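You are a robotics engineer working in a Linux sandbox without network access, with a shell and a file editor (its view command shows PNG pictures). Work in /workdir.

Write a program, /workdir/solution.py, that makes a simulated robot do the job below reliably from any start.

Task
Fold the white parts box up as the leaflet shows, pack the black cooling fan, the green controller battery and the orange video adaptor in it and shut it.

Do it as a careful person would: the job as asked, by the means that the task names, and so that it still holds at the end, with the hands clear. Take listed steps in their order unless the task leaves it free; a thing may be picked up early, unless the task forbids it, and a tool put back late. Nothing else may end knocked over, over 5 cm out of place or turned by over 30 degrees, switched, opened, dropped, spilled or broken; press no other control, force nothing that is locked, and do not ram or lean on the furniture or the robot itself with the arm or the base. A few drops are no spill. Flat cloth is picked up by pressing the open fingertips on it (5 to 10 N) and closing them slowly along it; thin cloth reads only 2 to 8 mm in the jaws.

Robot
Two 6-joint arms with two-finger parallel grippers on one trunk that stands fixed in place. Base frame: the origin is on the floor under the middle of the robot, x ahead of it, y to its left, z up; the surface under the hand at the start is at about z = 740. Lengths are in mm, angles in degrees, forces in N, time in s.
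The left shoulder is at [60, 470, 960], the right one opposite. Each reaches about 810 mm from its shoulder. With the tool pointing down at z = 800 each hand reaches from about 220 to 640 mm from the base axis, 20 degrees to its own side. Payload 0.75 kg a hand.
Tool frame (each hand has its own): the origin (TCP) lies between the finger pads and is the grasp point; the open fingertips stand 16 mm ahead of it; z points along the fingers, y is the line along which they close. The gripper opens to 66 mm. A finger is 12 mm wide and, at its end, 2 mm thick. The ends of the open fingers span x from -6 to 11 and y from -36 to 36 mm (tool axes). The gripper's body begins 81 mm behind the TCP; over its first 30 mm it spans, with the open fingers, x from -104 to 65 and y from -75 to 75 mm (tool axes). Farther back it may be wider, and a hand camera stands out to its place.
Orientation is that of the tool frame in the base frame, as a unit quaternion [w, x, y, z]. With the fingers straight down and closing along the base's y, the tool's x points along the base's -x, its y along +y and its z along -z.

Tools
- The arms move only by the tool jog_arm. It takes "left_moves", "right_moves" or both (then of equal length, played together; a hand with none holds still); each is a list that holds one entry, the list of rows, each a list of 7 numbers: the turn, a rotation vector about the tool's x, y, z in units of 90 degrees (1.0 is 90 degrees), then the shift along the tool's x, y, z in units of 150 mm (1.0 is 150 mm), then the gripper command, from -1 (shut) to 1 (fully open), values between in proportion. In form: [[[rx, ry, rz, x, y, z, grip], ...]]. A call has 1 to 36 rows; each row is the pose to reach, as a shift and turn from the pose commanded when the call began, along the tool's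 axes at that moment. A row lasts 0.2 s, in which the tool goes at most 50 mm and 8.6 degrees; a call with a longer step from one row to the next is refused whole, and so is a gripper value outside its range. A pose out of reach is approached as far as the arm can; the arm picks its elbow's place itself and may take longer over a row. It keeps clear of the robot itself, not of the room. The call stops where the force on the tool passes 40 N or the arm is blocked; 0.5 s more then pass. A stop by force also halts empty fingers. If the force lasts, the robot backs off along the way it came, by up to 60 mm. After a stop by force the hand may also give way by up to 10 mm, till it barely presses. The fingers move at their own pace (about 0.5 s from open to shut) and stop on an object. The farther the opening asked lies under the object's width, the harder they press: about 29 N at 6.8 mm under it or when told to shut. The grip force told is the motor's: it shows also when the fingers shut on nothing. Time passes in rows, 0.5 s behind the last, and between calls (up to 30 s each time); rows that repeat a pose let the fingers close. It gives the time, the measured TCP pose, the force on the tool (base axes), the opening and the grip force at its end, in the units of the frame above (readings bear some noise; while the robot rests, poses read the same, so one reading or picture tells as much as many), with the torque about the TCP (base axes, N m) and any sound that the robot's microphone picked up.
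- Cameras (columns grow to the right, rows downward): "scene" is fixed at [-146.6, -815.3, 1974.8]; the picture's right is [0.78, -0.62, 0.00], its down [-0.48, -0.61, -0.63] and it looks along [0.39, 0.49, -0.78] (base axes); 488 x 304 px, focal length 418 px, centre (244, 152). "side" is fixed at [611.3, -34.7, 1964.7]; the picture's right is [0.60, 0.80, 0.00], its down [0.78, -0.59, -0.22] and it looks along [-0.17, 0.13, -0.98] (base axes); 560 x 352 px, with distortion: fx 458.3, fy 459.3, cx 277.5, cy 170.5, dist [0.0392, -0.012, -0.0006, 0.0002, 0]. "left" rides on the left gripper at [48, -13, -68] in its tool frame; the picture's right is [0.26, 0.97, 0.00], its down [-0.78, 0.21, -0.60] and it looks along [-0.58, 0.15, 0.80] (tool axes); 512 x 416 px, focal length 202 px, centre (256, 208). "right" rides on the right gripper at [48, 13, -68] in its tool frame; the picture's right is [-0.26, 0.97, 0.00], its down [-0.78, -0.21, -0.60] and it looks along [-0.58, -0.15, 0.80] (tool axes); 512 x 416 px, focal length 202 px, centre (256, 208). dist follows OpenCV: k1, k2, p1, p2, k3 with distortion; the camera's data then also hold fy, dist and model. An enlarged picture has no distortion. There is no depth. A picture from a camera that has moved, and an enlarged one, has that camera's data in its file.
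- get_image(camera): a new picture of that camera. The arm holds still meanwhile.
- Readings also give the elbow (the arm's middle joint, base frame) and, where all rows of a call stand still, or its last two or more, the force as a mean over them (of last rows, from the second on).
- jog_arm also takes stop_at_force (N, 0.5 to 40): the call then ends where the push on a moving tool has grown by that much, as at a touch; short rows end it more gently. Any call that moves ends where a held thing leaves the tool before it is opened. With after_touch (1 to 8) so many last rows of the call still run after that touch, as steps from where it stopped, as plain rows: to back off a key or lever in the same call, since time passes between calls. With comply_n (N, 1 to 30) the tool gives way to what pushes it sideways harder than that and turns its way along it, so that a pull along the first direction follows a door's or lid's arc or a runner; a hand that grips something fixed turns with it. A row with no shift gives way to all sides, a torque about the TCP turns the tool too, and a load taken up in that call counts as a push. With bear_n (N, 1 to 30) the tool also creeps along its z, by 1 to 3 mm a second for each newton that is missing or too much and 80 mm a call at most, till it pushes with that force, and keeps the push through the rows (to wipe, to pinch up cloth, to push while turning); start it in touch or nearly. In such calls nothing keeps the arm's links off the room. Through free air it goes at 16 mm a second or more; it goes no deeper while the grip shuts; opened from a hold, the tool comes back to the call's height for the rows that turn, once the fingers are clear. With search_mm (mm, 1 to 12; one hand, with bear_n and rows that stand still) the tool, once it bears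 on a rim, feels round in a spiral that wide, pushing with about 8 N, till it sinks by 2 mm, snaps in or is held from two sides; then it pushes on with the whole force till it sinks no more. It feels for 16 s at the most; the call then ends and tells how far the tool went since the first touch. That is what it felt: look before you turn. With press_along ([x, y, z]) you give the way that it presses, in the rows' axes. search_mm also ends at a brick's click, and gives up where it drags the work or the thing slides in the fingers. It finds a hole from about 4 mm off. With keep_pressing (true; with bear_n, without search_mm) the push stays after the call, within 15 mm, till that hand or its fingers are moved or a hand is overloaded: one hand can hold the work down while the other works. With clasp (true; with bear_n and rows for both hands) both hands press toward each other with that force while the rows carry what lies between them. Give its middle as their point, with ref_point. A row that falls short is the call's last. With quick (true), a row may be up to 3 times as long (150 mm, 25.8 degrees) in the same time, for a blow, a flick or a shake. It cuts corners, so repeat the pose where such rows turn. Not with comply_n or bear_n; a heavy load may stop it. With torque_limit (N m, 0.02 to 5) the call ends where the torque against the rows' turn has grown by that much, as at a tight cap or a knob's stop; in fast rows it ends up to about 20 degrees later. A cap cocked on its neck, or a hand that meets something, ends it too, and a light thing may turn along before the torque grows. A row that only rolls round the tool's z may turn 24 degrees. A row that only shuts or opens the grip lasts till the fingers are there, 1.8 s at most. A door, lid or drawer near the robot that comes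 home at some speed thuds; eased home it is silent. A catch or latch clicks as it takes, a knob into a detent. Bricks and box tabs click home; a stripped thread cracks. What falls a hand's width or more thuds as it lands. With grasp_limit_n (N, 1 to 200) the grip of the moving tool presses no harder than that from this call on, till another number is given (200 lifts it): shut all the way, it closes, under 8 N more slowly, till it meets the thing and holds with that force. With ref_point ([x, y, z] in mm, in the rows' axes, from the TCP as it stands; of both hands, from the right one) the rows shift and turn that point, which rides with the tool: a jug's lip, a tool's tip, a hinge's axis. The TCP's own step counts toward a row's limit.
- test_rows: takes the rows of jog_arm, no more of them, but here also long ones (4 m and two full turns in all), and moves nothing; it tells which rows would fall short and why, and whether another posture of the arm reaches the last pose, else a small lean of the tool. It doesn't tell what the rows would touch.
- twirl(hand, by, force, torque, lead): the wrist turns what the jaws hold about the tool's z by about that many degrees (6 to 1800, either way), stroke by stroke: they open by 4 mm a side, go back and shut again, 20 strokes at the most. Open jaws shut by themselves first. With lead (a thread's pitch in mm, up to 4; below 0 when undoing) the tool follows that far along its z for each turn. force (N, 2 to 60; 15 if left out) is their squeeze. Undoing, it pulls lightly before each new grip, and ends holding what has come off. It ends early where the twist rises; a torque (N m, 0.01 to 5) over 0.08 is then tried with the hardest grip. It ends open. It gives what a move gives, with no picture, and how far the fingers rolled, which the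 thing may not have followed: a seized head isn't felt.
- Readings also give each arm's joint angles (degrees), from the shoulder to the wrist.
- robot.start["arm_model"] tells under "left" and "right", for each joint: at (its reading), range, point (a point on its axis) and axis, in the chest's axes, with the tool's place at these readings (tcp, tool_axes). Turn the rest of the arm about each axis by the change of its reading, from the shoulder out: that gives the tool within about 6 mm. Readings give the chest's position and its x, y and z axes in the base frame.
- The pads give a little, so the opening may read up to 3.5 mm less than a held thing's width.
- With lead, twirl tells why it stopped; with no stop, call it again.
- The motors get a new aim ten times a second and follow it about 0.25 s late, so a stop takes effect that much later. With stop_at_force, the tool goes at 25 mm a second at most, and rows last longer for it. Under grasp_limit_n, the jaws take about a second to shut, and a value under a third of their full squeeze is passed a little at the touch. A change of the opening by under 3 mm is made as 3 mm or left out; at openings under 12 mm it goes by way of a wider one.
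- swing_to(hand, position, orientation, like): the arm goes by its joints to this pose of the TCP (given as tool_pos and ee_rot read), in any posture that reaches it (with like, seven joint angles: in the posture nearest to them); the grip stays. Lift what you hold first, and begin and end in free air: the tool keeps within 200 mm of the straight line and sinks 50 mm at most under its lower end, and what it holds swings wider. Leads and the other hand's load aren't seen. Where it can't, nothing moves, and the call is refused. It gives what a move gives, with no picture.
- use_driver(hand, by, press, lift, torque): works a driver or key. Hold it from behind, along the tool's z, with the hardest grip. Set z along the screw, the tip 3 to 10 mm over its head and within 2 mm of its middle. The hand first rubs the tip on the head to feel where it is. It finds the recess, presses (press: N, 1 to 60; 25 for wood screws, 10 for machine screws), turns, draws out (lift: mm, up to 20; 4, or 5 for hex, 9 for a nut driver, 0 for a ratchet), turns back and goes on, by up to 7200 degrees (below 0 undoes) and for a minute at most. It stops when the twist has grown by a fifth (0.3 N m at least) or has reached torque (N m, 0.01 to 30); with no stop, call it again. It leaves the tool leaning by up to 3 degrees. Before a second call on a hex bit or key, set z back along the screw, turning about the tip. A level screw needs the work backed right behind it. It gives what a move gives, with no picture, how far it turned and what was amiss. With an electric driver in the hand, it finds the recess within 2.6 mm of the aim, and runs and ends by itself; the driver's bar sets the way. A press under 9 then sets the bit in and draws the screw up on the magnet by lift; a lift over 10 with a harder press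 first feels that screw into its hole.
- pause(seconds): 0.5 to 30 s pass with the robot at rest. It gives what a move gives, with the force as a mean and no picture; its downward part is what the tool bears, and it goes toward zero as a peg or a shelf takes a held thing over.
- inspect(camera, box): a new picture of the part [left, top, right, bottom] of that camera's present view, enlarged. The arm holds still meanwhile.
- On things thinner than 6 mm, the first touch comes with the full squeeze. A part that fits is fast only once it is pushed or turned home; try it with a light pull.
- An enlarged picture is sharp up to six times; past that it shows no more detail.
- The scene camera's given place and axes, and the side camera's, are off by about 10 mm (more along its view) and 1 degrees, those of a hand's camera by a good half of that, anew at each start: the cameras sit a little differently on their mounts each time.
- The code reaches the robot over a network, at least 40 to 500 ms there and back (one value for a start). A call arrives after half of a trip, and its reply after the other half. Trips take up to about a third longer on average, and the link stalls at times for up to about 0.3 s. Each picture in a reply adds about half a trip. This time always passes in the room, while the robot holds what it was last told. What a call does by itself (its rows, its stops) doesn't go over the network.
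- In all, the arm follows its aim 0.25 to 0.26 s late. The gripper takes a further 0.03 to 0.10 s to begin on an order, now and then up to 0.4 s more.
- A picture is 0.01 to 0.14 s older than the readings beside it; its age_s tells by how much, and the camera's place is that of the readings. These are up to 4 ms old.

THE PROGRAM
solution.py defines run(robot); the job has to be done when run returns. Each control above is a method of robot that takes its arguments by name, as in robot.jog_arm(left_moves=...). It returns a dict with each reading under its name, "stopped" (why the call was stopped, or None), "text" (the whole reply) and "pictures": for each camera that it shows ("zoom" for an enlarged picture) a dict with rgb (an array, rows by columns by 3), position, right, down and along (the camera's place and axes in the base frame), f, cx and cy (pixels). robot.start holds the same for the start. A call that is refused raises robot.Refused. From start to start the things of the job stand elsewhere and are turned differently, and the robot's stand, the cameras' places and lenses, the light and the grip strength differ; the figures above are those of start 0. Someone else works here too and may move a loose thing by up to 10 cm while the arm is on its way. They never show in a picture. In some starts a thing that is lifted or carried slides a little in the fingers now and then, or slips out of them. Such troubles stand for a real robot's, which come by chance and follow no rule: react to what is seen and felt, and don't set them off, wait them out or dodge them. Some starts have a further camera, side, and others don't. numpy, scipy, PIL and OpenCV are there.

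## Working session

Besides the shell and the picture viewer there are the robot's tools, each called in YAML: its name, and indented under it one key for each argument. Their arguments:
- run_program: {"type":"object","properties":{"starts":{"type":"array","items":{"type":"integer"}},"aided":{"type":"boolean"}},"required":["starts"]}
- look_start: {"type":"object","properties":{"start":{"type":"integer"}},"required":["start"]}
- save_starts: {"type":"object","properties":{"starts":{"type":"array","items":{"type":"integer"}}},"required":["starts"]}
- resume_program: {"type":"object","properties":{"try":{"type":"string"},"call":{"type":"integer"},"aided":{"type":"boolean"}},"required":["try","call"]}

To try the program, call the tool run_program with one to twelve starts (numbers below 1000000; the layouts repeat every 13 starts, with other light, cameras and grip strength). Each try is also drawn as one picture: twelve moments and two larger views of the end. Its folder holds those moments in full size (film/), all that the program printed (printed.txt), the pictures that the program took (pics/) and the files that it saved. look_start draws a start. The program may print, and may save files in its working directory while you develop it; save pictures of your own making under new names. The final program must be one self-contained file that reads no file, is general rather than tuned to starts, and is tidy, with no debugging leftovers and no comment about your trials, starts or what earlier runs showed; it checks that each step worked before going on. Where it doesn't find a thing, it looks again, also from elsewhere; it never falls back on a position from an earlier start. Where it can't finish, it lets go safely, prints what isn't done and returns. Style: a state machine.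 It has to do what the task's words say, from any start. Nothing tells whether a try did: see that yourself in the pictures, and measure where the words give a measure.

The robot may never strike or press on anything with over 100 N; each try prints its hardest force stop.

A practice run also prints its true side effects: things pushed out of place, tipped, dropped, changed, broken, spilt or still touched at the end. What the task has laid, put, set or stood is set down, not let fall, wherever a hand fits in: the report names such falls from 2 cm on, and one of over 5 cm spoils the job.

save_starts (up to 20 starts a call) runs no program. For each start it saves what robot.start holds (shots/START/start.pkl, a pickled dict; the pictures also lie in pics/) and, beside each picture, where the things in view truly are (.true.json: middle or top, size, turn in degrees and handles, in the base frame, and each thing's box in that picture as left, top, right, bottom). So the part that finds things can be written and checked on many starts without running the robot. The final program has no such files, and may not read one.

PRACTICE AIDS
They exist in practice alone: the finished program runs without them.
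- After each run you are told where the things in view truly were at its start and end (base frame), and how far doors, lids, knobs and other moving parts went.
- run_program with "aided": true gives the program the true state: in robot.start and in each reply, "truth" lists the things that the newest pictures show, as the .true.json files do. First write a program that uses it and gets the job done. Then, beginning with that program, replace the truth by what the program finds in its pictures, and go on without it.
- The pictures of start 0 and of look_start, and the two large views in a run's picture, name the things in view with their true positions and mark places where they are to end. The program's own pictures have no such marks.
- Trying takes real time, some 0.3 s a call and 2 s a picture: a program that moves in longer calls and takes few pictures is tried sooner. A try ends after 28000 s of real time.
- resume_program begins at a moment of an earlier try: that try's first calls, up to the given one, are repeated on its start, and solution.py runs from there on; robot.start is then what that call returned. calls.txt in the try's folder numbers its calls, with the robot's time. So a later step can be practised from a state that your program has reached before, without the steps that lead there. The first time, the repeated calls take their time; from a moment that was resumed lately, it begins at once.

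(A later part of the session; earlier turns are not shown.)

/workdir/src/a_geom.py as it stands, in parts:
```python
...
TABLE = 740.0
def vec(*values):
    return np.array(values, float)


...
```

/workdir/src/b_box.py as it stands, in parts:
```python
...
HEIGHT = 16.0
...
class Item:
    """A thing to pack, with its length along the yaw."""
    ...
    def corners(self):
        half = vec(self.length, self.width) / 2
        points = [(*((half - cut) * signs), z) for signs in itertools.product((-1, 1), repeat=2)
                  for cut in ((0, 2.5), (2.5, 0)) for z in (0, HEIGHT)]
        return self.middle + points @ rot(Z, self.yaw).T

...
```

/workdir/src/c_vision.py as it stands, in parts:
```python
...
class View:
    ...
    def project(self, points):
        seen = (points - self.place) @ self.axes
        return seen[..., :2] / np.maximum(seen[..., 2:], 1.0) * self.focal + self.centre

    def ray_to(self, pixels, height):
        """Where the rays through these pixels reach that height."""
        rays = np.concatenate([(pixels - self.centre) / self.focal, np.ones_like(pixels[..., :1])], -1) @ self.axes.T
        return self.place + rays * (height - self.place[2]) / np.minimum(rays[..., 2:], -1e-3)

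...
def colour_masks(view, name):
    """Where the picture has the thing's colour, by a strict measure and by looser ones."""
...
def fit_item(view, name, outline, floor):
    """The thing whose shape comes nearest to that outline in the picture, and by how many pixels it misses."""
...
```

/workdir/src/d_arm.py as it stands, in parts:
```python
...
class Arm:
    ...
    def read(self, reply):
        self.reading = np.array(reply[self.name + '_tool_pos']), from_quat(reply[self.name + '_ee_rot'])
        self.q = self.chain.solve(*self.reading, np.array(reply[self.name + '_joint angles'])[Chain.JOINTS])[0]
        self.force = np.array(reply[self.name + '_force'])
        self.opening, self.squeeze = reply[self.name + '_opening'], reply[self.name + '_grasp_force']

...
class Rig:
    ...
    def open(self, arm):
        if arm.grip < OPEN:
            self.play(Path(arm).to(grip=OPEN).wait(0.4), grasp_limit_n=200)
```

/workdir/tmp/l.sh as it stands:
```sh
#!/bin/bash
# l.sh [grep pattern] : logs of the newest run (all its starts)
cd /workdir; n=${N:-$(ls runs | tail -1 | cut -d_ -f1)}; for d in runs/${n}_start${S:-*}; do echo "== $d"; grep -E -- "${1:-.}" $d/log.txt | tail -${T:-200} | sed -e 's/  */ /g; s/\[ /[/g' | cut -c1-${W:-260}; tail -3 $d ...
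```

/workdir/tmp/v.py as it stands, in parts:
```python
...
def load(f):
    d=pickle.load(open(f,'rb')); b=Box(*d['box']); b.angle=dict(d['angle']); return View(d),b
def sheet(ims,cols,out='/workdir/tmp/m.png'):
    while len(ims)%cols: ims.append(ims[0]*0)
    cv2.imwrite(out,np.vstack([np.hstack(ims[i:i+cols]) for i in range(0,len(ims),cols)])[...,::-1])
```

```bash
cd /workdir; cat src/k_pack.py src/m_main.py src/x_dev.py
```

```text
# ---------------------------------------------------------------- moving the things

# A hold on a thing: the arm, the yaw that the hand takes it to have, how far the hand leans back along that yaw, and
# which way round the hand is.
Grip = collections.namedtuple('Grip', 'arm yaw lean hand')


def holding(middle, grip):
    """The pose of a hand that holds a thing across its width."""
    along = rot(Z, grip.yaw) @ X
    axes = frame(along * sin(grip.lean) - Z * cos(grip.lean), np.cross(Z, along) * grip.hand)
    return middle + Z * (3 + 4 * sin(grip.lean)) + along * (4 - 10 * (grip.lean > 30)) * sin(grip.lean), axes


def obstacles(rig, item):
    """The other things, and what stands up of the box, as spheres."""
    box = rig.box.spheres()
    return np.vstack([box[box[:, 2] > TABLE + 8]] + [other.spheres() for other in rig.items.values() if other.name != item.name])


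def gripping(rig, item, middle, grip, opening):
    """The posture in which the hand holds the thing there, if it has room to come and go; else None."""
    arm, (tip, axes) = grip.arm, holding(middle, grip)
    if np.linalg.norm(tip - 216 * axes[:, 2] - arm.true.points[1]) > FULL_STRETCH:
        return None
    postures, things = [arm.posture(tip + Z * lift, axes) for lift in (0, 35, 75)], obstacles(rig, item)
    for q in postures:
        if q is None or arm.true.margin(q) < 4 or q[4] < 12:
            return None
        hand = arm.spheres(q, opening)[:-16]
        if gap(hand, things) < -2 or rig.room_gap(arm, hand[10:, :3], hand[10:, 3]) < 6:
            return None
    return postures[0]


def grips(rig, item, arms, skews=(0,)):
    """The holds that can be had on the thing where it lies, with their postures, the plainest first."""
    for skew, lean, arm, turn, hand in itertools.product(skews, range(0, 41, 10), arms, range(0, 360, item.symmetry), (1, -1)):
        grip = Grip(arm, item.yaw + turn + skew, lean, hand)
        q = gripping(rig, item, item.middle, grip, OPEN if skew else item.width + 18)
        if q is not None:
            yield grip, q


def approach(rig, name, choose):
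    """Brings a hand over the thing and looks at it from there, till it lies where the hand expects it.
    choose: gives the grip for the thing, and where to take it; or None."""
    for _ in range(5):
        item = rig.items[name]
        choice = choose(item)
        if choice is None:
            return None
        arm, (tip, axes) = choice[0].arm, holding(item.middle, choice[0])
        rig.park(rig.other(arm))
        rig.open(arm)
        rig.reach(arm, tip + Z * 75, axes)
        if name not in note_items(rig, rig.view(arm)):
            find_thing(rig, name)
            rig.park(rig.other(arm))
            rig.reach(arm, tip + Z * 75, axes)
        now = rig.items[name]
        turned = wrap(now.yaw - item.yaw, item.symmetry)
        if np.linalg.norm(now.middle - item.middle) < 8 and abs(turned) < 8:
            return choice[0]._replace(yaw=choice[0].yaw + turned), *choice[1:]
    raise Failed(f'the {name} does not stay where it is')


def carrying_height(rig, item, arm, poses):
    """The least height at which the hand takes the thing from one pose to the other, clear of all else."""
    things = obstacles(rig, item)
    for lift in (26, 58, 110, 180):
        start, end = (arm.posture(tip + Z * lift, axes) for tip, axes in poses)
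        if start is not None and end is not None:
            load = np.c_[(item.spheres()[:, :3] - poses[0][0]) @ poses[0][1] + TIP, item.spheres()[:, 3]]
            for q in np.linspace(start, end, 25):
                (p, R), hand = arm.true.pose(q), arm.spheres(q, item.width)[:-16]
                carried = np.c_[p + load[:, :3] @ R.T, load[:, 3]]
                if gap(np.r_[hand, carried], things) < 1 or carried[:, 2].min() < TABLE + 25 or rig.clearance(arm, q) < 0:
                    break
            else:
                return lift
    raise Unreachable(f'there is no clear way for the {item.name}')


def carry(rig, name, grip, middle, yaw):
    """Takes the thing up, and sets it down there with the hand at that yaw."""
    item, arm = rig.items[name], grip.arm
    (tip, axes), (goal, goal_axes) = poses = holding(item.middle, grip), holding(middle, grip._replace(yaw=yaw))
    lift, skew = carrying_height(rig, item, arm, poses), abs(wrap(grip.yaw - item.yaw, item.symmetry))
    opening = OPEN if skew > 5 else item.width + 18
    rig.log(f'--- carry {name} {arm.name} lean {grip.lean} skew {skew:.0f} lift {lift} to {middle[:2]}')
    rig.play(Path(arm).to(tip + Z * 30, axes, grip=opening).to(tip, speed=50).wait(0.2))
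    rig.play(Path(arm).to(grip=0).wait(0.6).by(Z * 12, speed=50), grasp_limit_n=20)
    rig.log('taken', arm)
    held = -6 < arm.opening - item.width < 3 + skew / 2
    if held:
        rig.play(Path(arm).to(tip + Z * lift).swing(arm.posture(goal + Z * lift, goal_axes)))
        rig.log('carried', arm)
        if arm.opening > item.width - 10:
            rig.play(Path(arm).to(goal + Z * 6, speed=70).to(goal - Z, speed=25).wait(0.2))
            rig.log('down', arm)
            rig.items[name] = Item(name, *middle[:2], yaw + item.yaw - grip.yaw, middle[2] - TABLE)
    else:
        rig.go(arm, tip, speed=50)
    path = Path(arm).to(grip=max(arm.opening, item.width) + 10).wait(0.6)
    rig.play(path.by(Z * np.clip(TABLE + 80 - arm.goal()[2], 0, 80), speed=90).to(grip=OPEN).wait(0.4), grasp_limit_n=200)
    if name not in note_items(rig, rig.view(arm)):
        find_thing(rig, name)


def free_spots(rig, item, arm):
    """Spots on the table, clear of the box and of all that shows there, the best for laying a thing aside first."""
    wanted = vec(330, -250 if arm is rig.right else -110, TABLE)
    spots = np.array([wanted + (x, y, 0) for x in range(-45, 151, 15) for y in range(-75, 166, 15)])
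    disc = np.array([(x, y, 0) for x in range(-42, 43, 3) for y in range(-42, 43, 3) if np.hypot(x, y) < 43])
    postures = viewpoints(rig, arm, wanted + (40, 30, 0), 280, 380, 20)
    postures.sort(key=lambda q: apart(q, arm.q) / 1000 - np.mean(arm.foreseen(q).sample(arm.open_view.usable, arm.foreseen(q).project(spots), 0)))
    for view in visit(rig, arm, postures, 1):
        busy = np.float32((np.linalg.norm(view.slope, axis=2) > 0.5) | (view.usable == 0))
        costs = 4000 * (1 - view.sample(1 - busy, view.project(spots[:, None] + disc), 0).mean(1))
        costs += np.linalg.norm(spots - wanted, axis=1)
        others = [other.middle for other in rig.items.values() if other.name != item.name]
        return [spot for spot in spots[np.argsort(costs)] if all(np.linalg.norm(spot - other) > 88 for other in others)
                and distance_to(Item(item.name, *spot[:2], 0), footprint(rig.box), rig.box.place) > 55]
    return []


def clear_away(rig, name):
    """Lays a thing aside, where the right hand reaches it well and it is not in the box's way."""
    spots = {}

    def choose(item):
        for skews, arm in itertools.product(((0, 15, -15), (28, -28, 40, -40)), (rig.right, rig.left)):
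            for grip, q in itertools.islice(grips(rig, item, [arm], skews), 4):
                if arm not in spots:
                    rig.park(rig.other(arm))
                    spots[arm] = free_spots(rig, item, arm)
                for spot, turn in itertools.product(spots[arm][:120], (0, 30, -30, 60, -60, 90, -90)):
                    there = gripping(rig, item, spot, grip._replace(yaw=grip.yaw + turn), item.width + 10)
                    if there is not None and np.abs(there - q).max() < 130:
                        return grip, spot, grip.yaw + turn
        return None

    choice = approach(rig, name, choose)
    if choice is None:
        raise Failed(f'no hand can lay the {name} aside')
    carry(rig, name, *choice)


def pack_job(rig):
    """The right hand sets each thing into its place."""
    def way(slot, grip):
        tip, axes = holding(vec(*slot, CARD), grip)
        return Way(rig.right, None, [(tip + Z * lift, axes) for lift in (0, 75)], -Y)

    return [[way(slot, Grip(rig.right, 90, lean, hand)) for lean in range(0, most + 1, 10) for hand in (1, -1)]
            for *_, slot, most in THINGS.values()]


def in_its_place(item, box):
    return np.linalg.norm(box.local(item.middle)[:2] - item.slot) < 12 and abs(wrap(item.yaw - box.yaw - 90, item.symmetry)) < 20


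def pack(rig, name):
    """Sets a thing into its place in the box, or lays it where it can be taken for that."""
    def choose(item):
        middle, yaw, choices = rig.box.at(*item.slot, CARD), rig.box.yaw + 90, []
        for grip, q in grips(rig, item, [rig.right]):
            there = gripping(rig, item, middle, grip._replace(yaw=yaw), item.width + 10)
            if there is not None and grip.lean <= item.most_lean:
                choices.append((grip.lean + np.abs(there - q).max() / 10, grip))
        return (min(choices, key=lambda choice: choice[0])[1], middle, yaw) if choices else None

    choice = approach(rig, name, choose)
    if choice is None:
        clear_away(rig, name)
    else:
        carry(rig, name, *choice)


# ---------------------------------------------------------------- the job

# Card springs back, so each crease is folded well past where it has to rest.
# name: the least angle at rest, the angle that it is folded to, the most that the hand leans for that
FOLDS = {
    'side+': (77, 146, CRANK), 'side-': (77, 146, CRANK),
    'front ear+': (66, 134, None), 'front ear-': (66, 134, None),
    'back ear+': (80, 147, None), 'back ear-': (80, 147, None),
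    'inner': (76, 146, CRANK), 'front': (45, 93, 34),
    'wing+': (84, 148, CRANK), 'wing-': (84, 148, CRANK), 'flap': (50, 105, 24),
}
EARS = ('back ear+', 'front ear+', 'front ear-', 'back ear-')
MOST_MISHAPS = 14


class Job:
    """The state machine. Each state checks its part of the job, takes one step if that is not done, and gives the
    state that comes next."""

    def __init__(self, robot):
        self.rig, self.state, self.mishaps = Rig(robot), self.calibrate, 0
        self.tries, self.whole_folds, self.unsettled = collections.Counter(), collections.Counter(), False

    def count(self, what, most):
        self.tries[what] += 1
        if self.tries[what] > most:
            raise Hopeless(f'{what} did not work in {most} tries')

    def crease(self, *names):
        """Takes one step at one of these creases; tells whether they all rest as they should."""
        rig = self.rig
        names = [name for name in names if rig.box.folded(name) < FOLDS[name][0] - 2 * self.whole_folds[name]]
        if not names:
            return True
        jobs = {name: (ear_job if name in EARS else flap_job)(rig, name) for name in names}
        if not any(ways_here(rig, job, 3) for job in jobs.values()):
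            stage(rig, [[way for part, in jobs.values() for way in part]], jobs.values())
        name = max(names, key=lambda name: (bool(ways_here(rig, jobs[name], 3)), bool(ways_here(rig, jobs[name])),
                                            rig.box.folded(name)))
        (_, goal, lean), later = FOLDS[name], [jobs[other] for other in names if other != name]
        self.count(f'folding the {name}', 14)
        if name in EARS:
            tuck_ear(rig, name, goal + min(2, self.whole_folds[name]), later)
            self.whole_folds[name] += rig.box.folded(name) > 50
        else:
            self.whole_folds[name] += fold_flap(rig, name, goal + min(2, self.whole_folds[name]), lean, later)
        return False

    def calibrate(self):
        """getting its bearings"""
        self.count('finding the flat box', 3)
        calibrate(self.rig)
        return self.find_things

    def find_things(self):
        """finding the things to pack"""
        for name in THINGS:
            if name not in self.rig.items:
                self.count(f'finding the {name}', 3)
                find_thing(self.rig, name)
        return self.gather

    def gather(self):
        """bringing the things within reach"""
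        for item in sorted(self.rig.items.values(), key=lambda item: item.middle[1]):
            if not any(grip.lean <= 20 for grip, _ in grips(self.rig, item, [self.rig.right])):
                self.count(f'moving the {item.name}', 5)
                clear_away(self.rig, item.name)
                return self.gather
        return self.fold_sides

    def fold_sides(self):
        """folding the sides up"""
        return self.tuck_ears if self.crease('side+', 'side-') else self.fold_sides

    def tuck_ears(self):
        """folding the ears in"""
        return self.fold_front if self.crease(*EARS) else self.tuck_ears

    def fold_front(self):
        """folding the front wall up"""
        return self.roll_in if self.crease('inner') and self.crease('front') else self.fold_front

    def roll_in(self):
        """rolling the inner wall in"""
        if self.rig.box.folded('inner') > 165 and (self.rig.clicks >= 2 or self.tries['rolling the wall in'] > 2):
            return self.fold_lid_flaps
        self.count('rolling the wall in', 6)
        roll_wall(self.rig)
        return self.roll_in

    def fold_lid_flaps(self):
        """folding the lid's wings and flap in"""
        done = self.crease('back ear+', 'back ear-') and self.crease('wing+', 'wing-') and self.crease('flap')
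        return self.raise_back if done else self.fold_lid_flaps

    def raise_back(self):
        """folding the back wall up"""
        if self.rig.box.angle['back'] > 28:
            return self.pack
        self.count('raising the back wall', 5)
        raise_back(self.rig, [pack_job(self.rig), shut_job(self.rig)])
        return self.raise_back

    def pack(self):
        """packing the things"""
        rig = self.rig
        waiting = [item for item in rig.items.values() if not in_its_place(item, rig.box)
                   and not (item.inside(rig.box) and self.tries[f'packing the {item.name}'] > 2)]
        if not waiting:
            return self.shut
        item = min(waiting, key=lambda item: (not item.inside(rig.box), list(THINGS).index(item.name)))
        self.count(f'packing the {item.name}', 8)
        stage(rig, pack_job(rig), [shut_job(rig)])
        pack(rig, item.name)
        return self.pack

    def shut(self):
        """shutting the lid"""
        if lid_turn(self.rig.box) > 175:
            return None
        self.count('shutting the lid', 4)
        shut_lid(self.rig)
        return self.shut

    def settle(self):
        """Lets go, takes the hands away, and looks at what has become of the box."""
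        rig = self.rig
        for arm in rig.arms:
            withdraw(rig, arm)
        if self.state not in (self.calibrate, self.find_things):
            arm = rig.left if rig.box.middle[1] > 0 else rig.right
            rig.park(rig.other(arm))
            survey(rig, arm)

    def step(self):
        try:
            if self.unsettled:
                self.settle()
                self.unsettled = False
            self.state = self.state()
        except Hopeless:
            raise
        except Failed as failure:
            self.rig.note('MISHAP', failure)
            self.unsettled, self.mishaps = True, self.mishaps + 1
            if self.mishaps > MOST_MISHAPS:
                raise Hopeless(failure)


def withdraw(rig, arm):
    """Stops pressing, opens the fingers a little and lifts the hand, if it is down at its work."""
    if arm.at()[2] < TABLE + 75 or np.any(arm.push):
        rig.restate(arm)
        arm.stay()
        rig.play(Path(arm).to(grip=arm.opening + 14).wait(0.6), grasp_limit_n=200)
        rig.play(Path(arm).by(Z * 25 - arm.axes[:, 2] * 15, speed=50).by(Z * 50, speed=80))


def run(robot):
    job = Job(robot)
    try:
        while job.state:
            job.step()
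    except Hopeless as reason:
        print(f'Not done: stopped while {job.state.__doc__}: {reason}')
    for arm in job.rig.arms:
        with contextlib.suppress(Failed):
            withdraw(job.rig, arm)
            job.rig.park(arm)

import pickle, time, os, sys, traceback, io
np.set_printoptions(precision=1, suppress=True, linewidth=250)
TRUE={'side+':'right side','side-':'left side','front ear+':'right front ear','front ear-':'left front ear','back ear+':'right back ear','back ear-':'left back ear','front':'front wall','top':'wall top','inner':'inner wall','back':'back wall','lid':'lid','wing+':'right lid wing','wing-':'left lid wing','flap':'lid flap'}
NAMES={'fan':'black cooling fan','battery':'green controller battery','adaptor':'orange video adaptor'}
HELP=True
_call=Rig.call
def _dev_call(rig, tool, **k):
    r=_call(rig, tool, **k)
    if not hasattr(rig,'truth'): rig.truth={}; rig.fresh=set(); rig.calls=0
    rig.calls+=1; rig.t=r.get('time_s',getattr(rig,'t',0)); rig.fresh=set()
    for t in r.get('truth',[]):
        n=t['name'].replace('white parts box ',''); rig.truth[n]=t; rig.fresh.add(n)
    for l in r['text'].split('\n'):
        if 'sound' in l or 'heard' in l or 'click' in l or 'thud' in l or 'short' in l or 'stopped in' in l: _write(f'   !! #{rig.calls} '+l[:120]+f" F{rig.left.force} {rig.right.force}")
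    return r
Rig.call=_dev_call
def _write(m): open('log.txt','a').write(m+'\n')
def _note(rig,*a): _write(f"{getattr(rig,'t',0):.0f}s "+' '.join(f'{x:.1f}' if isinstance(x,float) else str(x) for x in a))
Rig.note=_note
def _log(rig,tag,arm=None):
    b=rig.truth.get('white parts box',{'centre':[*rig.box.middle],'yaw':rig.box.yaw}); ang={k:round(rig.truth[v]['now']) for k,v in TRUE.items() if v in rig.fresh and abs(rig.truth[v]['now'])>1.5}
    last=getattr(rig,'shown',{}); ch={k:v for k,v in ang.items() if abs(last.get(k,0)-v)>1}; rig.shown={**last,**ch}
    m=f"#{rig.calls} {tag}: {[int(v) for v in b['centre']]} {b['yaw']:.0f}"+(f" t{b['tilt']}" if b.get('tilt') else '')+' '+' '.join(f'{k}={v}' for k,v in ch.items())
    if arm: m+=f" | {arm.name[0]} e{arm.at()-arm.goal()} F{np.round(arm.force).astype(int)} w{arm.opening} g{arm.squeeze}"
    if arm and np.any(rig.other(arm).push): o=rig.other(arm); m+=f" || e{o.at()-o.goal()} F{np.round(o.force).astype(int)}"
    rig.note(m)
Rig.log=_log
def aided(rig): return 'white parts box' in rig.truth
def true_box(rig):
    t=rig.truth['white parts box']; v=vec(*t['centre'][:2],t['yaw'])
    if not hasattr(rig,'shift'): rig.shift=rig.box.place-v; rig.shift[2]=wrap(rig.shift[2])
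    b=rig.box.placed(*(v+rig.shift))
    for k,n in TRUE.items():
        if n in rig.truth: b.angle[k]=rig.truth[n]['now']
    return b
def _slip(rig,arm,c):
    if aided(rig): n=Crease(true_box(rig),c.name,c.hand); a=arm.at(c.finger(INNER,arm.opening)); rig.note('      A inside',-(a-n.origin)@n.out,'z',a[2]-TABLE,'tilt',np.degrees(np.arcsin(arm.axes[:,2]@n.out)))
Rig.slip=_slip
_view=Rig.view
def _dev_view(rig,arm):
    v=_view(rig,arm); v.call=rig.calls; RIG[:]=[rig]; return v
Rig.view=_dev_view; RIG=[]
def keep(rig,v,**k):
    b=true_box(rig) if aided(rig) else rig.box
    pickle.dump(dict(rgb=v.rgb,f=v.focal,cx=v.centre[0]+.5,cy=v.centre[1]+.5,position=v.place,right=v.axes[:,0],down=v.axes[:,1],along=v.axes[:,2],box=tuple(b.place),angle=b.angle,**k),open(f'v{v.call:04d}.pkl','wb'))
_fit_box=fit_box
def fit_box(view,box,doubts,shift,turn):
    rig=RIG[0]; b,count,share=_fit_box(view,box,doubts,shift,turn); m=f"  see #{view.call} s{shift} n{count} {share:.2f} "
    if shift<50: keep(rig,view,guess=(tuple(box.place),dict(box.angle)),doubts=dict(doubts),search=(shift,turn))
    if not aided(rig): rig.note(m,b.place,*[f'{n}={b.folded(n):.0f}' for n in doubts]); return b,count,share
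    t=true_box(rig); d=t.local(b.middle)[:2]; dy=wrap(b.yaw-t.yaw); da={n:b.folded(n)-t.folded(n) for n in CREASES if n!='top'}
    off=np.linalg.norm(d)>5 or abs(dy)>2.5 or (shift and max(map(abs,da.values()))>9); ok=count>=(70 if shift else 51) and share>=(0.55 if shift else 0.5)
    rig.note(m+f'd{d} {dy:.1f}',*[f'{n}={t.folded(n):.0f}{v:+.0f}' for n,v in da.items() if n in doubts or (shift and abs(v)>4)],'WRONG' if off and ok else '' if ok else 'REJECTED')
    return (t if off and ok and HELP else b),count,share
_note_items=note_items
def note_items(rig,view):
    names=_note_items(rig,view); s=''
    for n in names:
        it=rig.items[n]
        if NAMES[n] in rig.truth and hasattr(rig,'shift'):
            t=rig.truth[NAMES[n]]; e=np.linalg.norm(it.middle[:2]-t['centre'][:2]-rig.shift[:2]); s+=f" {n} {e:.0f}/{wrap(it.yaw-t['yaw'],it.symmetry):.0f}"+(' BADITEM' if e>12 else '')
        else: s+=f' {n} {it.middle[:2]} {it.yaw:.0f}'
    if sys._getframe(1).f_code.co_name!='survey' or 'BAD' in s: rig.note(f'  items #{view.call}'+s); keep(rig,view,items={n:rig.truth.get(v) for n,v in NAMES.items()},shift=getattr(rig,'shift',None))
    return names
_slide=slide_box
def slide_box(rig,hold,place): rig.log(f"--- slide {hold.arm.name} {'pinch' if hold.how is None else 'push'} {hold.poses[0][0]} to {place}"); _slide(rig,hold,place)
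_calibrate=calibrate
def calibrate(rig):
    st=rig.robot.start; f='/workdir/cal/'+'_'.join(f'{v:.0f}' for v in st['left_tool_pos']+st['right_tool_pos'])+f"_{int(st['pictures']['scene']['rgb'].mean())}.pkl"
    if CACHE and os.path.exists(f):
        d=pickle.load(open(f,'rb')); rig.box=Box(*d['box']); rig.far_limit=d['far']
        for arm in rig.arms: arm.error,arm.mount=d[arm.name]; arm.true=arm.chain.corrected(arm.error)
        for arm in reversed(rig.arms): rig.park(arm)
    else:
        _calibrate(rig); pickle.dump(dict(box=tuple(rig.box.place),far=rig.far_limit,**{a.name:(a.error,a.mount) for a in rig.arms}),open(f,'wb'))
    rig.picture('scene')
    if aided(rig): true_box(rig); rig.note('shift',rig.shift)
CACHE=True
class _P(pickle.Pickler):
    def persistent_id(s,o):
        if o is s.robot: return 'robot'
        if isinstance(o,type) and globals().get(o.__name__) is o and o.__name__ in('Rig','Arm','Chain','Box','Item','View','Job'): return o.__name__
class _U(pickle.Unpickler):
    def persistent_load(s,n): return s.robot if n=='robot' else globals()[n]
def save_job(job):
    f=open(f'job{job.rig.calls:04d}.pkl','wb'); p=_P(f); p.robot=job.rig.robot; views=[a.open_view for a in job.rig.arms]
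    for a in job.rig.arms: a.open_view=None
    p.dump({**job.__dict__,'state':job.state.__name__}); f.close()
    for a,v in zip(job.rig.arms,views): a.open_view=v
    if not os.path.exists('open.pkl'): f=open('open.pkl','wb'); p=_P(f); p.robot=job.rig.robot; p.dump(views); f.close()
def load_job(robot,path):
    u=_U(open(path,'rb')); u.robot=robot; job=Job.__new__(Job); job.__dict__.update(u.load()); job.state=getattr(job,job.state)
    u=_U(open(os.path.dirname(path)+'/open.pkl','rb')); u.robot=robot
    for a,v in zip(job.rig.arms,u.load()): a.open_view=v; a.read(robot.start)
    return job
_step=Job.step; _init=Job.__init__; RESUME={}; UNTIL=None; LIMIT=3600; MISHAPS=6
def _dev_step(job):
    if job.state.__name__==UNTIL or job.rig.t>LIMIT or job.mishaps>MISHAPS: raise Hopeless('dev stop')
    save_job(job); job.rig.note(f'STATE {job.state.__name__} #{job.rig.calls} cpu {time.process_time():.0f}')
    try: _step(job)
    except Failed: raise
    except Exception: _write('CRASH '+traceback.format_exc()); raise Hopeless('crash')
def _dev_init(job,robot):
    for path in RESUME:
        old=load_job(robot,f'/workdir/runs/{path}.pkl')
        if len(RESUME)==1 or abs(old.rig.t-robot.start['time_s'])<60:
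            job.__dict__.update(old.__dict__); job.state=getattr(job,old.state.__name__); job.unsettled=True; job.mishaps=0
            for a in job.rig.arms: a.stay(); job.rig.restate(a)
            return
    _init(job,robot)
Job.step=_dev_step; Job.__init__=_dev_init
```

```bash
cd /workdir; N=083 S=9 tmp/l.sh; N=083 S=4 tmp/l.sh; N=083 S=2 tmp/l.sh; cat tmp/v.py; cat tmp/ed.py; ls runs/083_start9 runs/083_start9/pics
```

```text
== runs/083_start9
2s STATE calibrate #2 cpu 1
7s MISHAP the flat box does not show in the scene camera
7s STATE calibrate #5 cpu 4
7s MISHAP the flat box does not show in the scene camera
7s STATE calibrate #6 cpu 7
7s MISHAP the flat box does not show in the scene camera
7s STATE calibrate #7 cpu 10
Not done: stopped while getting its bearings: finding the flat box did not work in 3 tries
== runs/083_start4
2s STATE calibrate #2 cpu 0
149s misfit [0.7 1. 0.9 1.1 1. 0.9 0.9 1.3 0.5 0.5 0.7 0.7 0.7 0.5 0.8 0.2 1.4 0.7 1. 0.5] [-1. -0.2 0.3 0.3 1.2 -1.6 0.5 1.2 0.2 -0.1 0.2 0. 1.4 0.1 0.8 -0.1 0.3 0. ] [0.4 -0.4 -0.1 2. -2.6 -0.6 -0.4 -0.7 -0.8 -0.1 0.2 0. 1.1 0.2 0.8 0.4 -0. -0. ]
149s shift [-1. 6.3 0.4]
149s STATE find_things #58 cpu 16
158s items #61 fan 7/1
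161s items #63 fan 6/1
166s items #65
173s items #67 fan 9/1
175s items #69 adaptor 6/1
178s items #71 adaptor 6/0 fan 7/1
183s items #73
186s items #75
188s items #77
189s items #79
192s items #81 fan 6/2
194s items #83 fan 7/3
201s items #86
205s items #88
207s items #90
212s items #92
212s MISHAP the battery does not show
212s STATE find_things #92 cpu 18
220s items #95 adaptor 8/1 fan 6/-2
224s items #97 adaptor 7/2 fan 6/1
228s items #99
229s items #101 fan 10/2
232s items #103
234s items #105 adaptor 7/0
236s items #107 fan 7/2
238s items #109
239s items #111 fan 8/1
241s items #113 fan 7/1
244s items #115
249s items #117
255s items #120
257s items #122
260s items #124
264s items #126
264s MISHAP the battery does not show
264s STATE find_things #126 cpu 22
270s items #129 adaptor 7/2 fan 6/2
272s items #131 fan 8/0
273s items #133 fan 8/1
275s items #135 fan 8/1
278s items #137 adaptor 7/2
280s items #139 adaptor 7/0 fan 6/1
283s items #141 fan 8/2
284s items #143 fan 7/1
286s items #145 fan 8/1
289s items #147
291s items #149
293s items #151 fan 5/1
300s items #154
305s items #156
310s items #158
311s items #160
311s MISHAP the battery does not show
311s STATE find_things #160 cpu 26
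Not done: stopped while finding the things to pack: finding the battery did not work in 3 tries
== runs/083_start2
2s STATE calibrate #2 cpu 0
140s misfit [0.7 0.5 0.7 1.4 1. 0.6 1.5 1.1 0.7 0.7 0.6 1. 0.6 0.5 0.8 0.7 0.3 0.7 0.4 0.5] [-0.5 -0.6 0.1 1.1 -1.2 1.3 -0. 1.1 0.9 -0.2 0.7 0. 1.2 -0.3 1.3 -0.3 0.1 -0. ] [-0. 0.1 0. 0.5 -1.8 0.4 -0.2 0. -0.2 0.3 0.1 -0. 1.5 -0.1 1. 0.4 0.1 0. ]
140s shift [3.2 0.8 0.5]
140s STATE find_things #58 cpu 16
146s items #61 battery 1/1
149s items #63 battery 1/0 adaptor 5/-1 fan 2/2
149s STATE gather #63 cpu 17
149s STATE fold_sides #63 cpu 17
149s #63 --- slide right push [0. 306. 3.2] to [544.7 269.8 177.5]: [539, 210, 741] 177 
 !! #65 stopped in row 12 (right hand): the force on the tool passed its limit at 40 N (the readings are from after the stop); t F[0.9 0.2 0.6] [6.5 3.6 -1. ]
161s MISHAP stopped in row 12 (right hand): the force on the tool passed its limit at 40 N (the readings are from after the stop); the commanded pose is now the measured one
161s STATE fold_sides #68 cpu 19
174s see #74 s28 n98 0.30 d[-0.9 -49.5] -0.8 REJECTED
174s see #74 s130 n324 0.90 d[0.2 -0.2] -0.1 
174s #74 --- slide right push [0. 306. 3.2] to [545.3 284.8 177.5]: [539, 210, 741] 177 
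198s see #80 s28 n313 0.95 d[-0.4 0.2] -0.8 
198s #80 --- slide right push [0. 306. 3.2] to [545. 299.6 175.7]: [539, 266, 742] 176 
 !! #82 stopped in row 12 (right hand): the force on the tool passed its limit at 40 N (the readings are from after the stop); t F[1.1 -0.2 0.8] [10.7 6. 0.4]
211s MISHAP stopped in row 12 (right hand): the force on the tool passed its limit at 40 N (the readings are from after the stop); the commanded pose is now the measured one
211s STATE fold_sides #85 cpu 26
224s see #91 s28 n371 0.92 d[-0.3 0.1] -0.9 
224s #91 --- slide right push [0. 306. 3.2] to [544.9 299.6 175.7]: [539, 266, 742] 176 
247s see #97 s28 n391 0.91 d[-0.3 -0. ] -0.5 
247s #97 --- slide left push [-139.5 44. 3.2] to [510.2 286.9 174. ]: [537, 283, 742] 174 
270s see #103 s28 n328 0.91 d[-1.4 0.1] -0.1 
270s #103 --- slide right push [0. 306. 3.2] to [518.5 329.2 174.4]: [510, 288, 742] 174 
 !! #106 stopped in row 12 (right hand): the force on the tool passed its limit at 40 N (the readings are from after the stop); t F[0.4 -0.3 1.8] [6.4 4.1 0.1]
287s MISHAP stopped in row 12 (right hand): the force on the tool passed its limit at 40 N (the readings are from after the stop); the commanded pose is now the measured one
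287s STATE fold_sides #109 cpu 38
298s see #115 s28 n262 0.70 d[0.9 -7.4] -0.1 WRONG
298s #115 --- slide right push [0. 306. 3.2] to [517.1 329.3 174.5]: [510, 288, 742] 174 
 !! #118 stopped in row 12 (right hand): the force on the tool passed its limit at 40 N (the readings are from after the stop); t F[-0.8 -0.3 -0.2] [10.7 8.1 -1.5]
314s MISHAP stopped in row 12 (right hand): the force on the tool passed its limit at 40 N (the readings are from after the stop); the commanded pose is now the measured one
314s STATE fold_sides #121 cpu 43
327s see #127 s28 n195 0.57 d[-0.5 -6.4] -0.3 WRONG
327s #127 --- slide right push [0. 306. 3.2] to [516.9 329.3 174.5]: [510, 290, 742] 174 
 !! #130 stopped in row 10 (right hand): the force on the tool passed its limit at 40 N (the readings are from after the stop); t F[3.3 1.5 2.2] [6.7 4.5 -0.1]
345s MISHAP stopped in row 10 (right hand): the force on the tool passed its limit at 40 N (the readings are from after the stop); the commanded pose is now the measured one
345s STATE fold_sides #133 cpu 49
356s see #139 s28 n181 0.61 d[0.6 -8. ] -0.6 WRONG
356s #139 --- slide right push [0. 306. 3.2] to [516.9 329.3 174.5]: [510, 290, 742] 174 
 !! #142 stopped in row 10 (right hand): the force on the tool passed its limit at 40 N (the readings are from after the stop); t F[1.4 -0.1 1.3] [1.8 3. 0.7]
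370s MISHAP stopped in row 10 (right hand): the force on the tool passed its limit at 40 N (the readings are from after the stop); the commanded pose is now the measured one
370s STATE fold_sides #145 cpu 53
381s see #151 s28 n231 0.66 d[-0.3 -9. ] 0.1 WRONG
381s #151 --- slide right push [0. 306. 3.2] to [516.9 329.3 174.5]: [510, 290, 742] 174 
 !! #154 stopped in row 10 (right hand): the force on the tool passed its limit at 40 N (the readings are from after the stop); t F[0. 0.5 1.1] [0.6 2. -0.5]
394s MISHAP stopped in row 10 (right hand): the force on the tool passed its limit at 40 N (the readings are from after the stop); the commanded pose is now the measured one
Not done: stopped while folding the sides up: dev stop
import sys,pickle,time,json,glob
for f in('a_geom','b_box','c_vision'): exec(open(f'/workdir/src/{f}.py').read())
np.set_printoptions(precision=2,suppress=True,linewidth=200)
TRUE={'floor':'','side+':' right side','side-':' left side','front ear+':' right front ear','front ear-':' left front ear','back ear+':' right back ear','back ear-':' left back ear','front':' front wall','top':' wall top','inner':' inner wall','back':' back wall','lid':' lid','wing+':' right lid wing','wing-':' left lid wing','flap':' lid flap'}
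def draw(view,box,k=2):
    im=cv2.resize(view.rgb,None,fx=k,fy=k); P,T,D,c,n=box.edges(view.place)
    for q,cc in zip((view.project(P)+.5)*k,c):
        if abs(q).max()<5000: cv2.circle(im,(int(q[0]),int(q[1])),1,(255,0,0) if cc else (0,0,255),-1)
    return im
def load(f):
    d=pickle.load(open(f,'rb')); b=Box(*d['box']); b.angle=dict(d['angle']); return View(d),b
def sheet(ims,cols,out='/workdir/tmp/m.png'):
    while len(ims)%cols: ims.append(ims[0]*0)
    cv2.imwrite(out,np.vstack([np.hstack(ims[i:i+cols]) for i in range(0,len(ims),cols)])[...,::-1])
def sub(f,a,b,n=1):
    f='/workdir/'+f; s=open(f).read(); assert a in s,(f,a); open(f,'w').write(s.replace(a,b,n))
def between(f,a,b,new):
    f='/workdir/'+f; s=open(f).read(); i=s.index(a); j=s.index(b,i) if b else len(s); open(f,'w').write(s[:i]+new+s[j:])
runs/083_start9:
calls.txt
film
film.png
job0002.pkl
job0005.pkl
job0006.pkl
job0007.pkl
log.txt
open.pkl
pics
printed.txt
solution.py

runs/083_start9/pics:
000_left.json
000_left.png
000_right.json
000_right.png
000_scene.json
000_scene.png
000_side.json
000_side.png
006_scene.json
006_scene.png
007_scene.json
007_scene.png
008_scene.json
008_scene.png
```

```bash
cd /workdir; python3 -c "
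import cv2,numpy as np
a=cv2.imread('runs/083_start9/pics/000_scene.png');b=cv2.imread('runs/083_start9/pics/006_scene.png')
cv2.imwrite('tmp/m.png',cv2.resize(np.hstack([a,b]),None,fx=1.5,fy=1.5))"; cat runs/083_start9/calls.txt; ls runs/083_start2/pics | head -50
```

```text
1 0.8 s swing_to
2 1.6 s swing_to
3 4.6 s jog_arm
4 7.4 s jog_arm
5 7.5 s get_image
6 10.4 s get_image
7 13.5 s get_image
000_left.json
000_left.png
000_right.json
000_right.png
000_scene.json
000_scene.png
000_side.json
000_side.png
006_scene.json
006_scene.png
010_right.json
010_right.png
012_right.json
012_right.png
013_right.json
013_right.png
016_right.json
016_right.png
018_right.json
018_right.png
021_right.json
021_right.png
024_right.json
024_right.png
027_right.json
027_right.png
031_right.json
031_right.png
034_right.json
034_right.png
036_right.json
036_right.png
039_right.json
039_right.png
044_left.json
044_left.png
046_left.json
046_left.png
047_left.json
047_left.png
050_left.json
050_left.png
053_left.json
053_left.png
056_left.json
056_left.png
060_left.json
060_left.png
064_left.json
064_left.png
```

View /workdir/tmp/m.png

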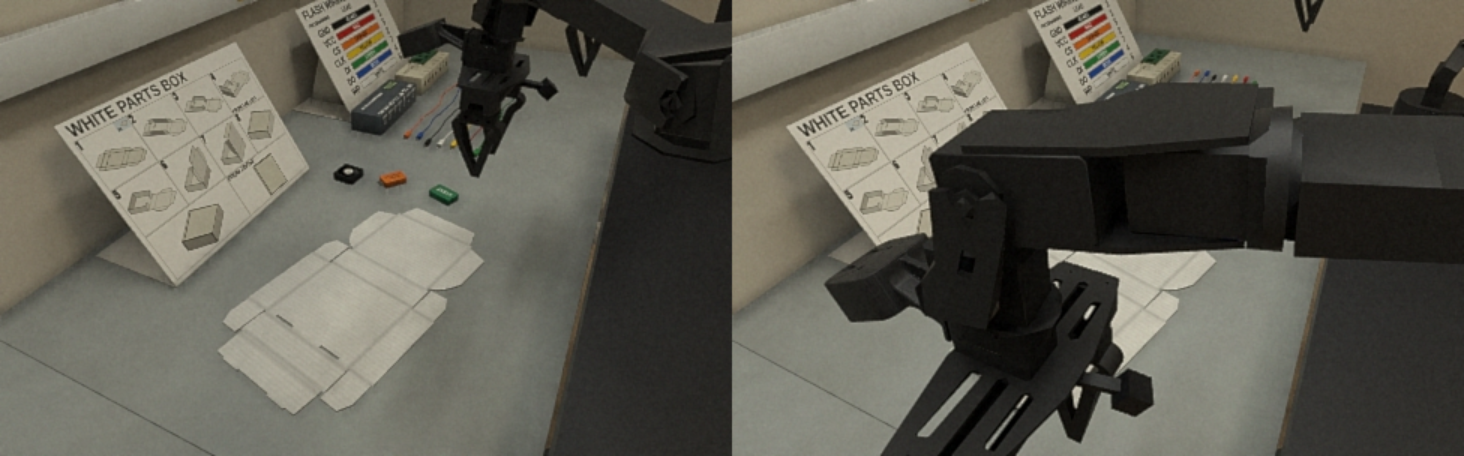

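```bash
cd /workdir; cat > tmp/t12.py <<'E'
exec(open('/workdir/tmp/v.py').read())
ims=[]
for n in (69,71,73,95,97,129):
    v,b=load(f'/workdir/runs/083_start4/v{n:04d}.pkl')
    im=v.rgb.copy()
    m=colour_masks(v,'battery')
    ims.append(im)
    p=v.project(vec(595,-95,756)).astype(int)
    colours = cv2.GaussianBlur(v.rgb.astype(np.float32), (0, 0), 0.6) + 4
    print(n,p,np.median(colours[v.usable>0],axis=0), colours[np.clip(p[1],0,415),np.clip(p[0],0,511)], [x.sum() for x in m])
sheet(ims,3)
E
python3 tmp/t12.py; sed -n 60,70p runs/083_start2/calls.txt; ls runs/083_start2/film
```

```text
69 [267 308] [183.   174.75 153.11] [123.68 165.1  120.04] [np.int64(685), np.int64(907)]
71 [ 94 264] [177.26 169.19 148.23] [49.31 45.92 39.06] [np.int64(0), np.int64(0)]
73 [392 126] [183.86 174.96 152.03] [116.33 151.97 111.05] [np.int64(940), np.int64(1166)]
95 [317  -9] [173.25 165.59 145.27] [ 77.78 141.78  91.12] [np.int64(439), np.int64(583)]
97 [326 174] [171.88 163.69 142.86] [49.45 71.73 46.56] [np.int64(604), np.int64(824)]
129 [318  21] [164.8  157.58 138.02] [138.1  167.66 128.23] [np.int64(936), np.int64(1151)]
60 146.1 s jog_arm
61 146.1 s get_image
62 149.4 s jog_arm
63 149.6 s get_image
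64 155.6 s jog_arm
65 158.8 s jog_arm
66 159.6 s swing_to
67 160.4 s jog_arm
68 161.2 s swing_to
69 162.0 s swing_to
70 163.4 s jog_arm
00_0s.png
01_15s.png
02_46s.png
03_68s.png
04_91s.png
05_130s.png
06_149s.png
07_193s.png
08_232s.png
09_278s.png
10_356s.png
11_403s.png
```

View /workdir/tmp/m.png

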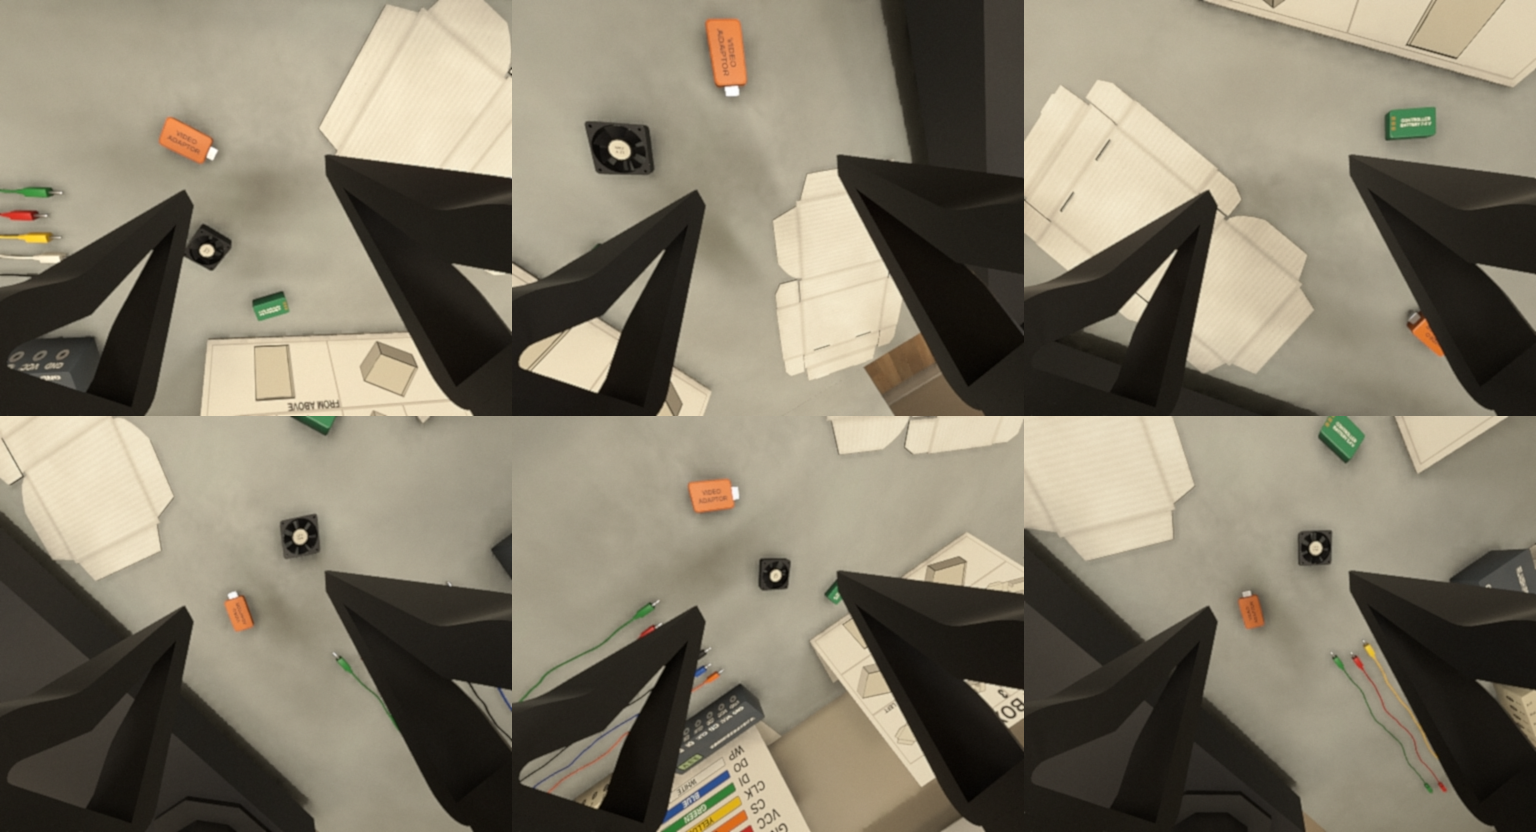

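```bash
cd /workdir; cat > tmp/t12.py <<'E'
exec(open('/workdir/tmp/v.py').read())
for s in range(13):
    t=json.load(open(glob.glob(f'/workdir/shots/{s}/**/*scene.true.json',recursive=True)[0]))
    t=t if isinstance(t,list) else t.get('things',t)
    print(s,[(x['name'][:18],x.get('size')) for x in t if x['name'] in('white parts box','black cooling fan','green controller battery','orange video adaptor')])
for n in (69,73,129):
    v,b=load(f'/workdir/runs/083_start4/v{n:04d}.pkl')
    for mask in colour_masks(v,'battery'):
        mask = cv2.morphologyEx(np.uint8(mask), cv2.MORPH_CLOSE, np.ones((3, 3), np.uint8))
        for contour in cv2.findContours(mask, cv2.RETR_EXTERNAL, cv2.CHAIN_APPROX_NONE)[0]:
            if cv2.contourArea(contour)>150:
                outline = contour[:, 0].astype(float)
                fp = v.ray_to(outline, TABLE + HEIGHT / 2)
                it,miss=fit_item(v,'battery',outline,0)
                print(n,cv2.contourArea(contour),cv2.contourArea(cv2.convexHull(contour)),cv2.minAreaRect(np.float32(fp[:, :2])),miss,0.5 + 1.2 * v.focal / np.linalg.norm(it.middle - v.place))
E
python3 tmp/t12.py
```

```text
0 [('white parts box', [173.0, 153.0, 3.0]), ('black cooling fan', [50.0, 50.0, 16.0]), ('green controller b', [54.0, 34.0, 16.0]), ('orange video adapt', [61.0, 32.0, 16.0])]
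1 [('white parts box', [173.0, 153.0, 3.0]), ('black cooling fan', [50.0, 50.0, 16.0]), ('green controller b', [54.0, 34.0, 16.0]), ('orange video adapt', [61.0, 32.0, 16.0])]
2 [('white parts box', [173.0, 153.0, 3.0]), ('black cooling fan', [50.0, 50.0, 16.0]), ('green controller b', [54.0, 34.0, 16.0]), ('orange video adapt', [61.0, 32.0, 16.0])]
3 [('white parts box', [173.0, 153.0, 3.0]), ('black cooling fan', [50.0, 50.0, 16.0]), ('green controller b', [54.0, 34.0, 16.0]), ('orange video adapt', [61.0, 32.0, 16.0])]
4 [('white parts box', [173.0, 153.0, 3.0]), ('black cooling fan', [50.0, 50.0, 16.0]), ('green controller b', [54.0, 34.0, 16.0]), ('orange video adapt', [61.0, 32.0, 16.0])]
5 [('white parts box', [173.0, 153.0, 3.0]), ('black cooling fan', [50.0, 50.0, 16.0]), ('green controller b', [54.0, 34.0, 16.0]), ('orange video adapt', [61.0, 32.0, 16.0])]
6 [('white parts box', [173.0, 153.0, 3.0]), ('black cooling fan', [50.0, 50.0, 16.0]), ('green controller b', [54.0, 34.0, 16.0]), ('orange video adapt', [61.0, 32.0, 16.0])]
7 [('white parts box', [173.0, 153.0, 3.0]), ('black cooling fan', [50.0, 50.0, 16.0]), ('green controller b', [54.0, 34.0, 16.0]), ('orange video adapt', [61.0, 32.0, 16.0])]
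8 [('white parts box', [173.0, 153.0, 3.0]), ('black cooling fan', [50.0, 50.0, 16.0]), ('green controller b', [54.0, 34.0, 16.0]), ('orange video adapt', [61.0, 32.0, 16.0])]
9 [('white parts box', [173.0, 153.0, 3.0]), ('black cooling fan', [50.0, 50.0, 16.0]), ('green controller b', [54.0, 34.0, 16.0]), ('orange video adapt', [61.0, 32.0, 16.0])]
10 [('white parts box', [173.0, 153.0, 3.0]), ('black cooling fan', [50.0, 50.0, 16.0]), ('green controller b', [54.0, 34.0, 16.0]), ('orange video adapt', [61.0, 32.0, 16.0])]
11 [('white parts box', [173.0, 153.0, 3.0]), ('black cooling fan', [50.0, 50.0, 16.0]), ('green controller b', [54.0, 34.0, 16.0]), ('orange video adapt', [61.0, 32.0, 16.0])]
12 [('white parts box', [173.0, 153.0, 3.0]), ('black cooling fan', [50.0, 50.0, 16.0]), ('green controller b', [54.0, 34.0, 16.0]), ('orange video adapt', [61.0, 32.0, 16.0])]
69 534.0 585.5 ((599.8661499023438, -88.86788940429688), (42.050052642822266, 50.93164825439453), 21.922880172729492) 2.5726934319325747 1.1571952893637305
69 204.5 249.0 ((424.19573974609375, -389.56500244140625), (9.621795654296875, 45.698036193847656), 3.1988255977630615) 13.857261592283686 1.1824660461202767
69 613.5 667.5 ((599.774169921875, -88.62161254882812), (45.488975524902344, 54.04160690307617), 20.67483901977539) 1.8412231997997033 1.1570398913806443
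69 287.0 354.5 ((424.2794189453125, -392.1183776855469), (12.01850700378418, 52.898746490478516), 2.956599473953247) 11.772510615296051 1.1795780231368822
73 1258.0 1292.5 ((600.7838745117188, -90.14250183105469), (34.0584831237793, 56.398277282714844), 21.012493133544922) 2.286586187858067 1.2515093468335712
73 1387.0 1421.0 ((600.7946166992188, -90.11517333984375), (36.05303955078125, 58.797847747802734), 21.027124404907227) 1.4235672938888935 1.2514259961457235
129 1104.0 1165.5 ((599.6278076171875, -89.91600799560547), (38.32928466796875, 52.11036682128906), 19.224271774291992) 4.0118276640923565 1.125852864496831
129 1199.0 1255.0 ((599.691650390625, -90.13228607177734), (40.05552673339844, 53.92121505737305), 19.254161834716797) 3.438978248322465 1.1260164150310934
```

```bash
cd /workdir; cat > tmp/t12.py <<'E'
exec(open('/workdir/tmp/v.py').read())
ims=[]
for n in (69,73,129):
    v,b=load(f'/workdir/runs/083_start4/v{n:04d}.pkl')
    p=v.project(vec(600,-90,750)).astype(int); x0,y0=max(p[0]-40,0),max(p[1]-40,0)
    crop=lambda im: cv2.resize(im[y0:y0+80,x0:x0+80],None,fx=5,fy=5,interpolation=cv2.INTER_NEAREST)
    im=crop(v.rgb).copy()
    it=Item('battery',600,-90,21)
    for q in (v.project(it.corners())-(x0,y0)+.5)*5: cv2.circle(im,(int(q[0]),int(q[1])),2,(255,0,0),-1)
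    ims.append(im)
    m=colour_masks(v,'battery'); ims.append(crop(np.dstack([np.uint8(m[0]*120+m[1]*120)]*3)))
sheet([ims[i] for i in (0,2,4,1,3,5)],3)
E
python3 tmp/t12.py
```

```text
(no output)
```

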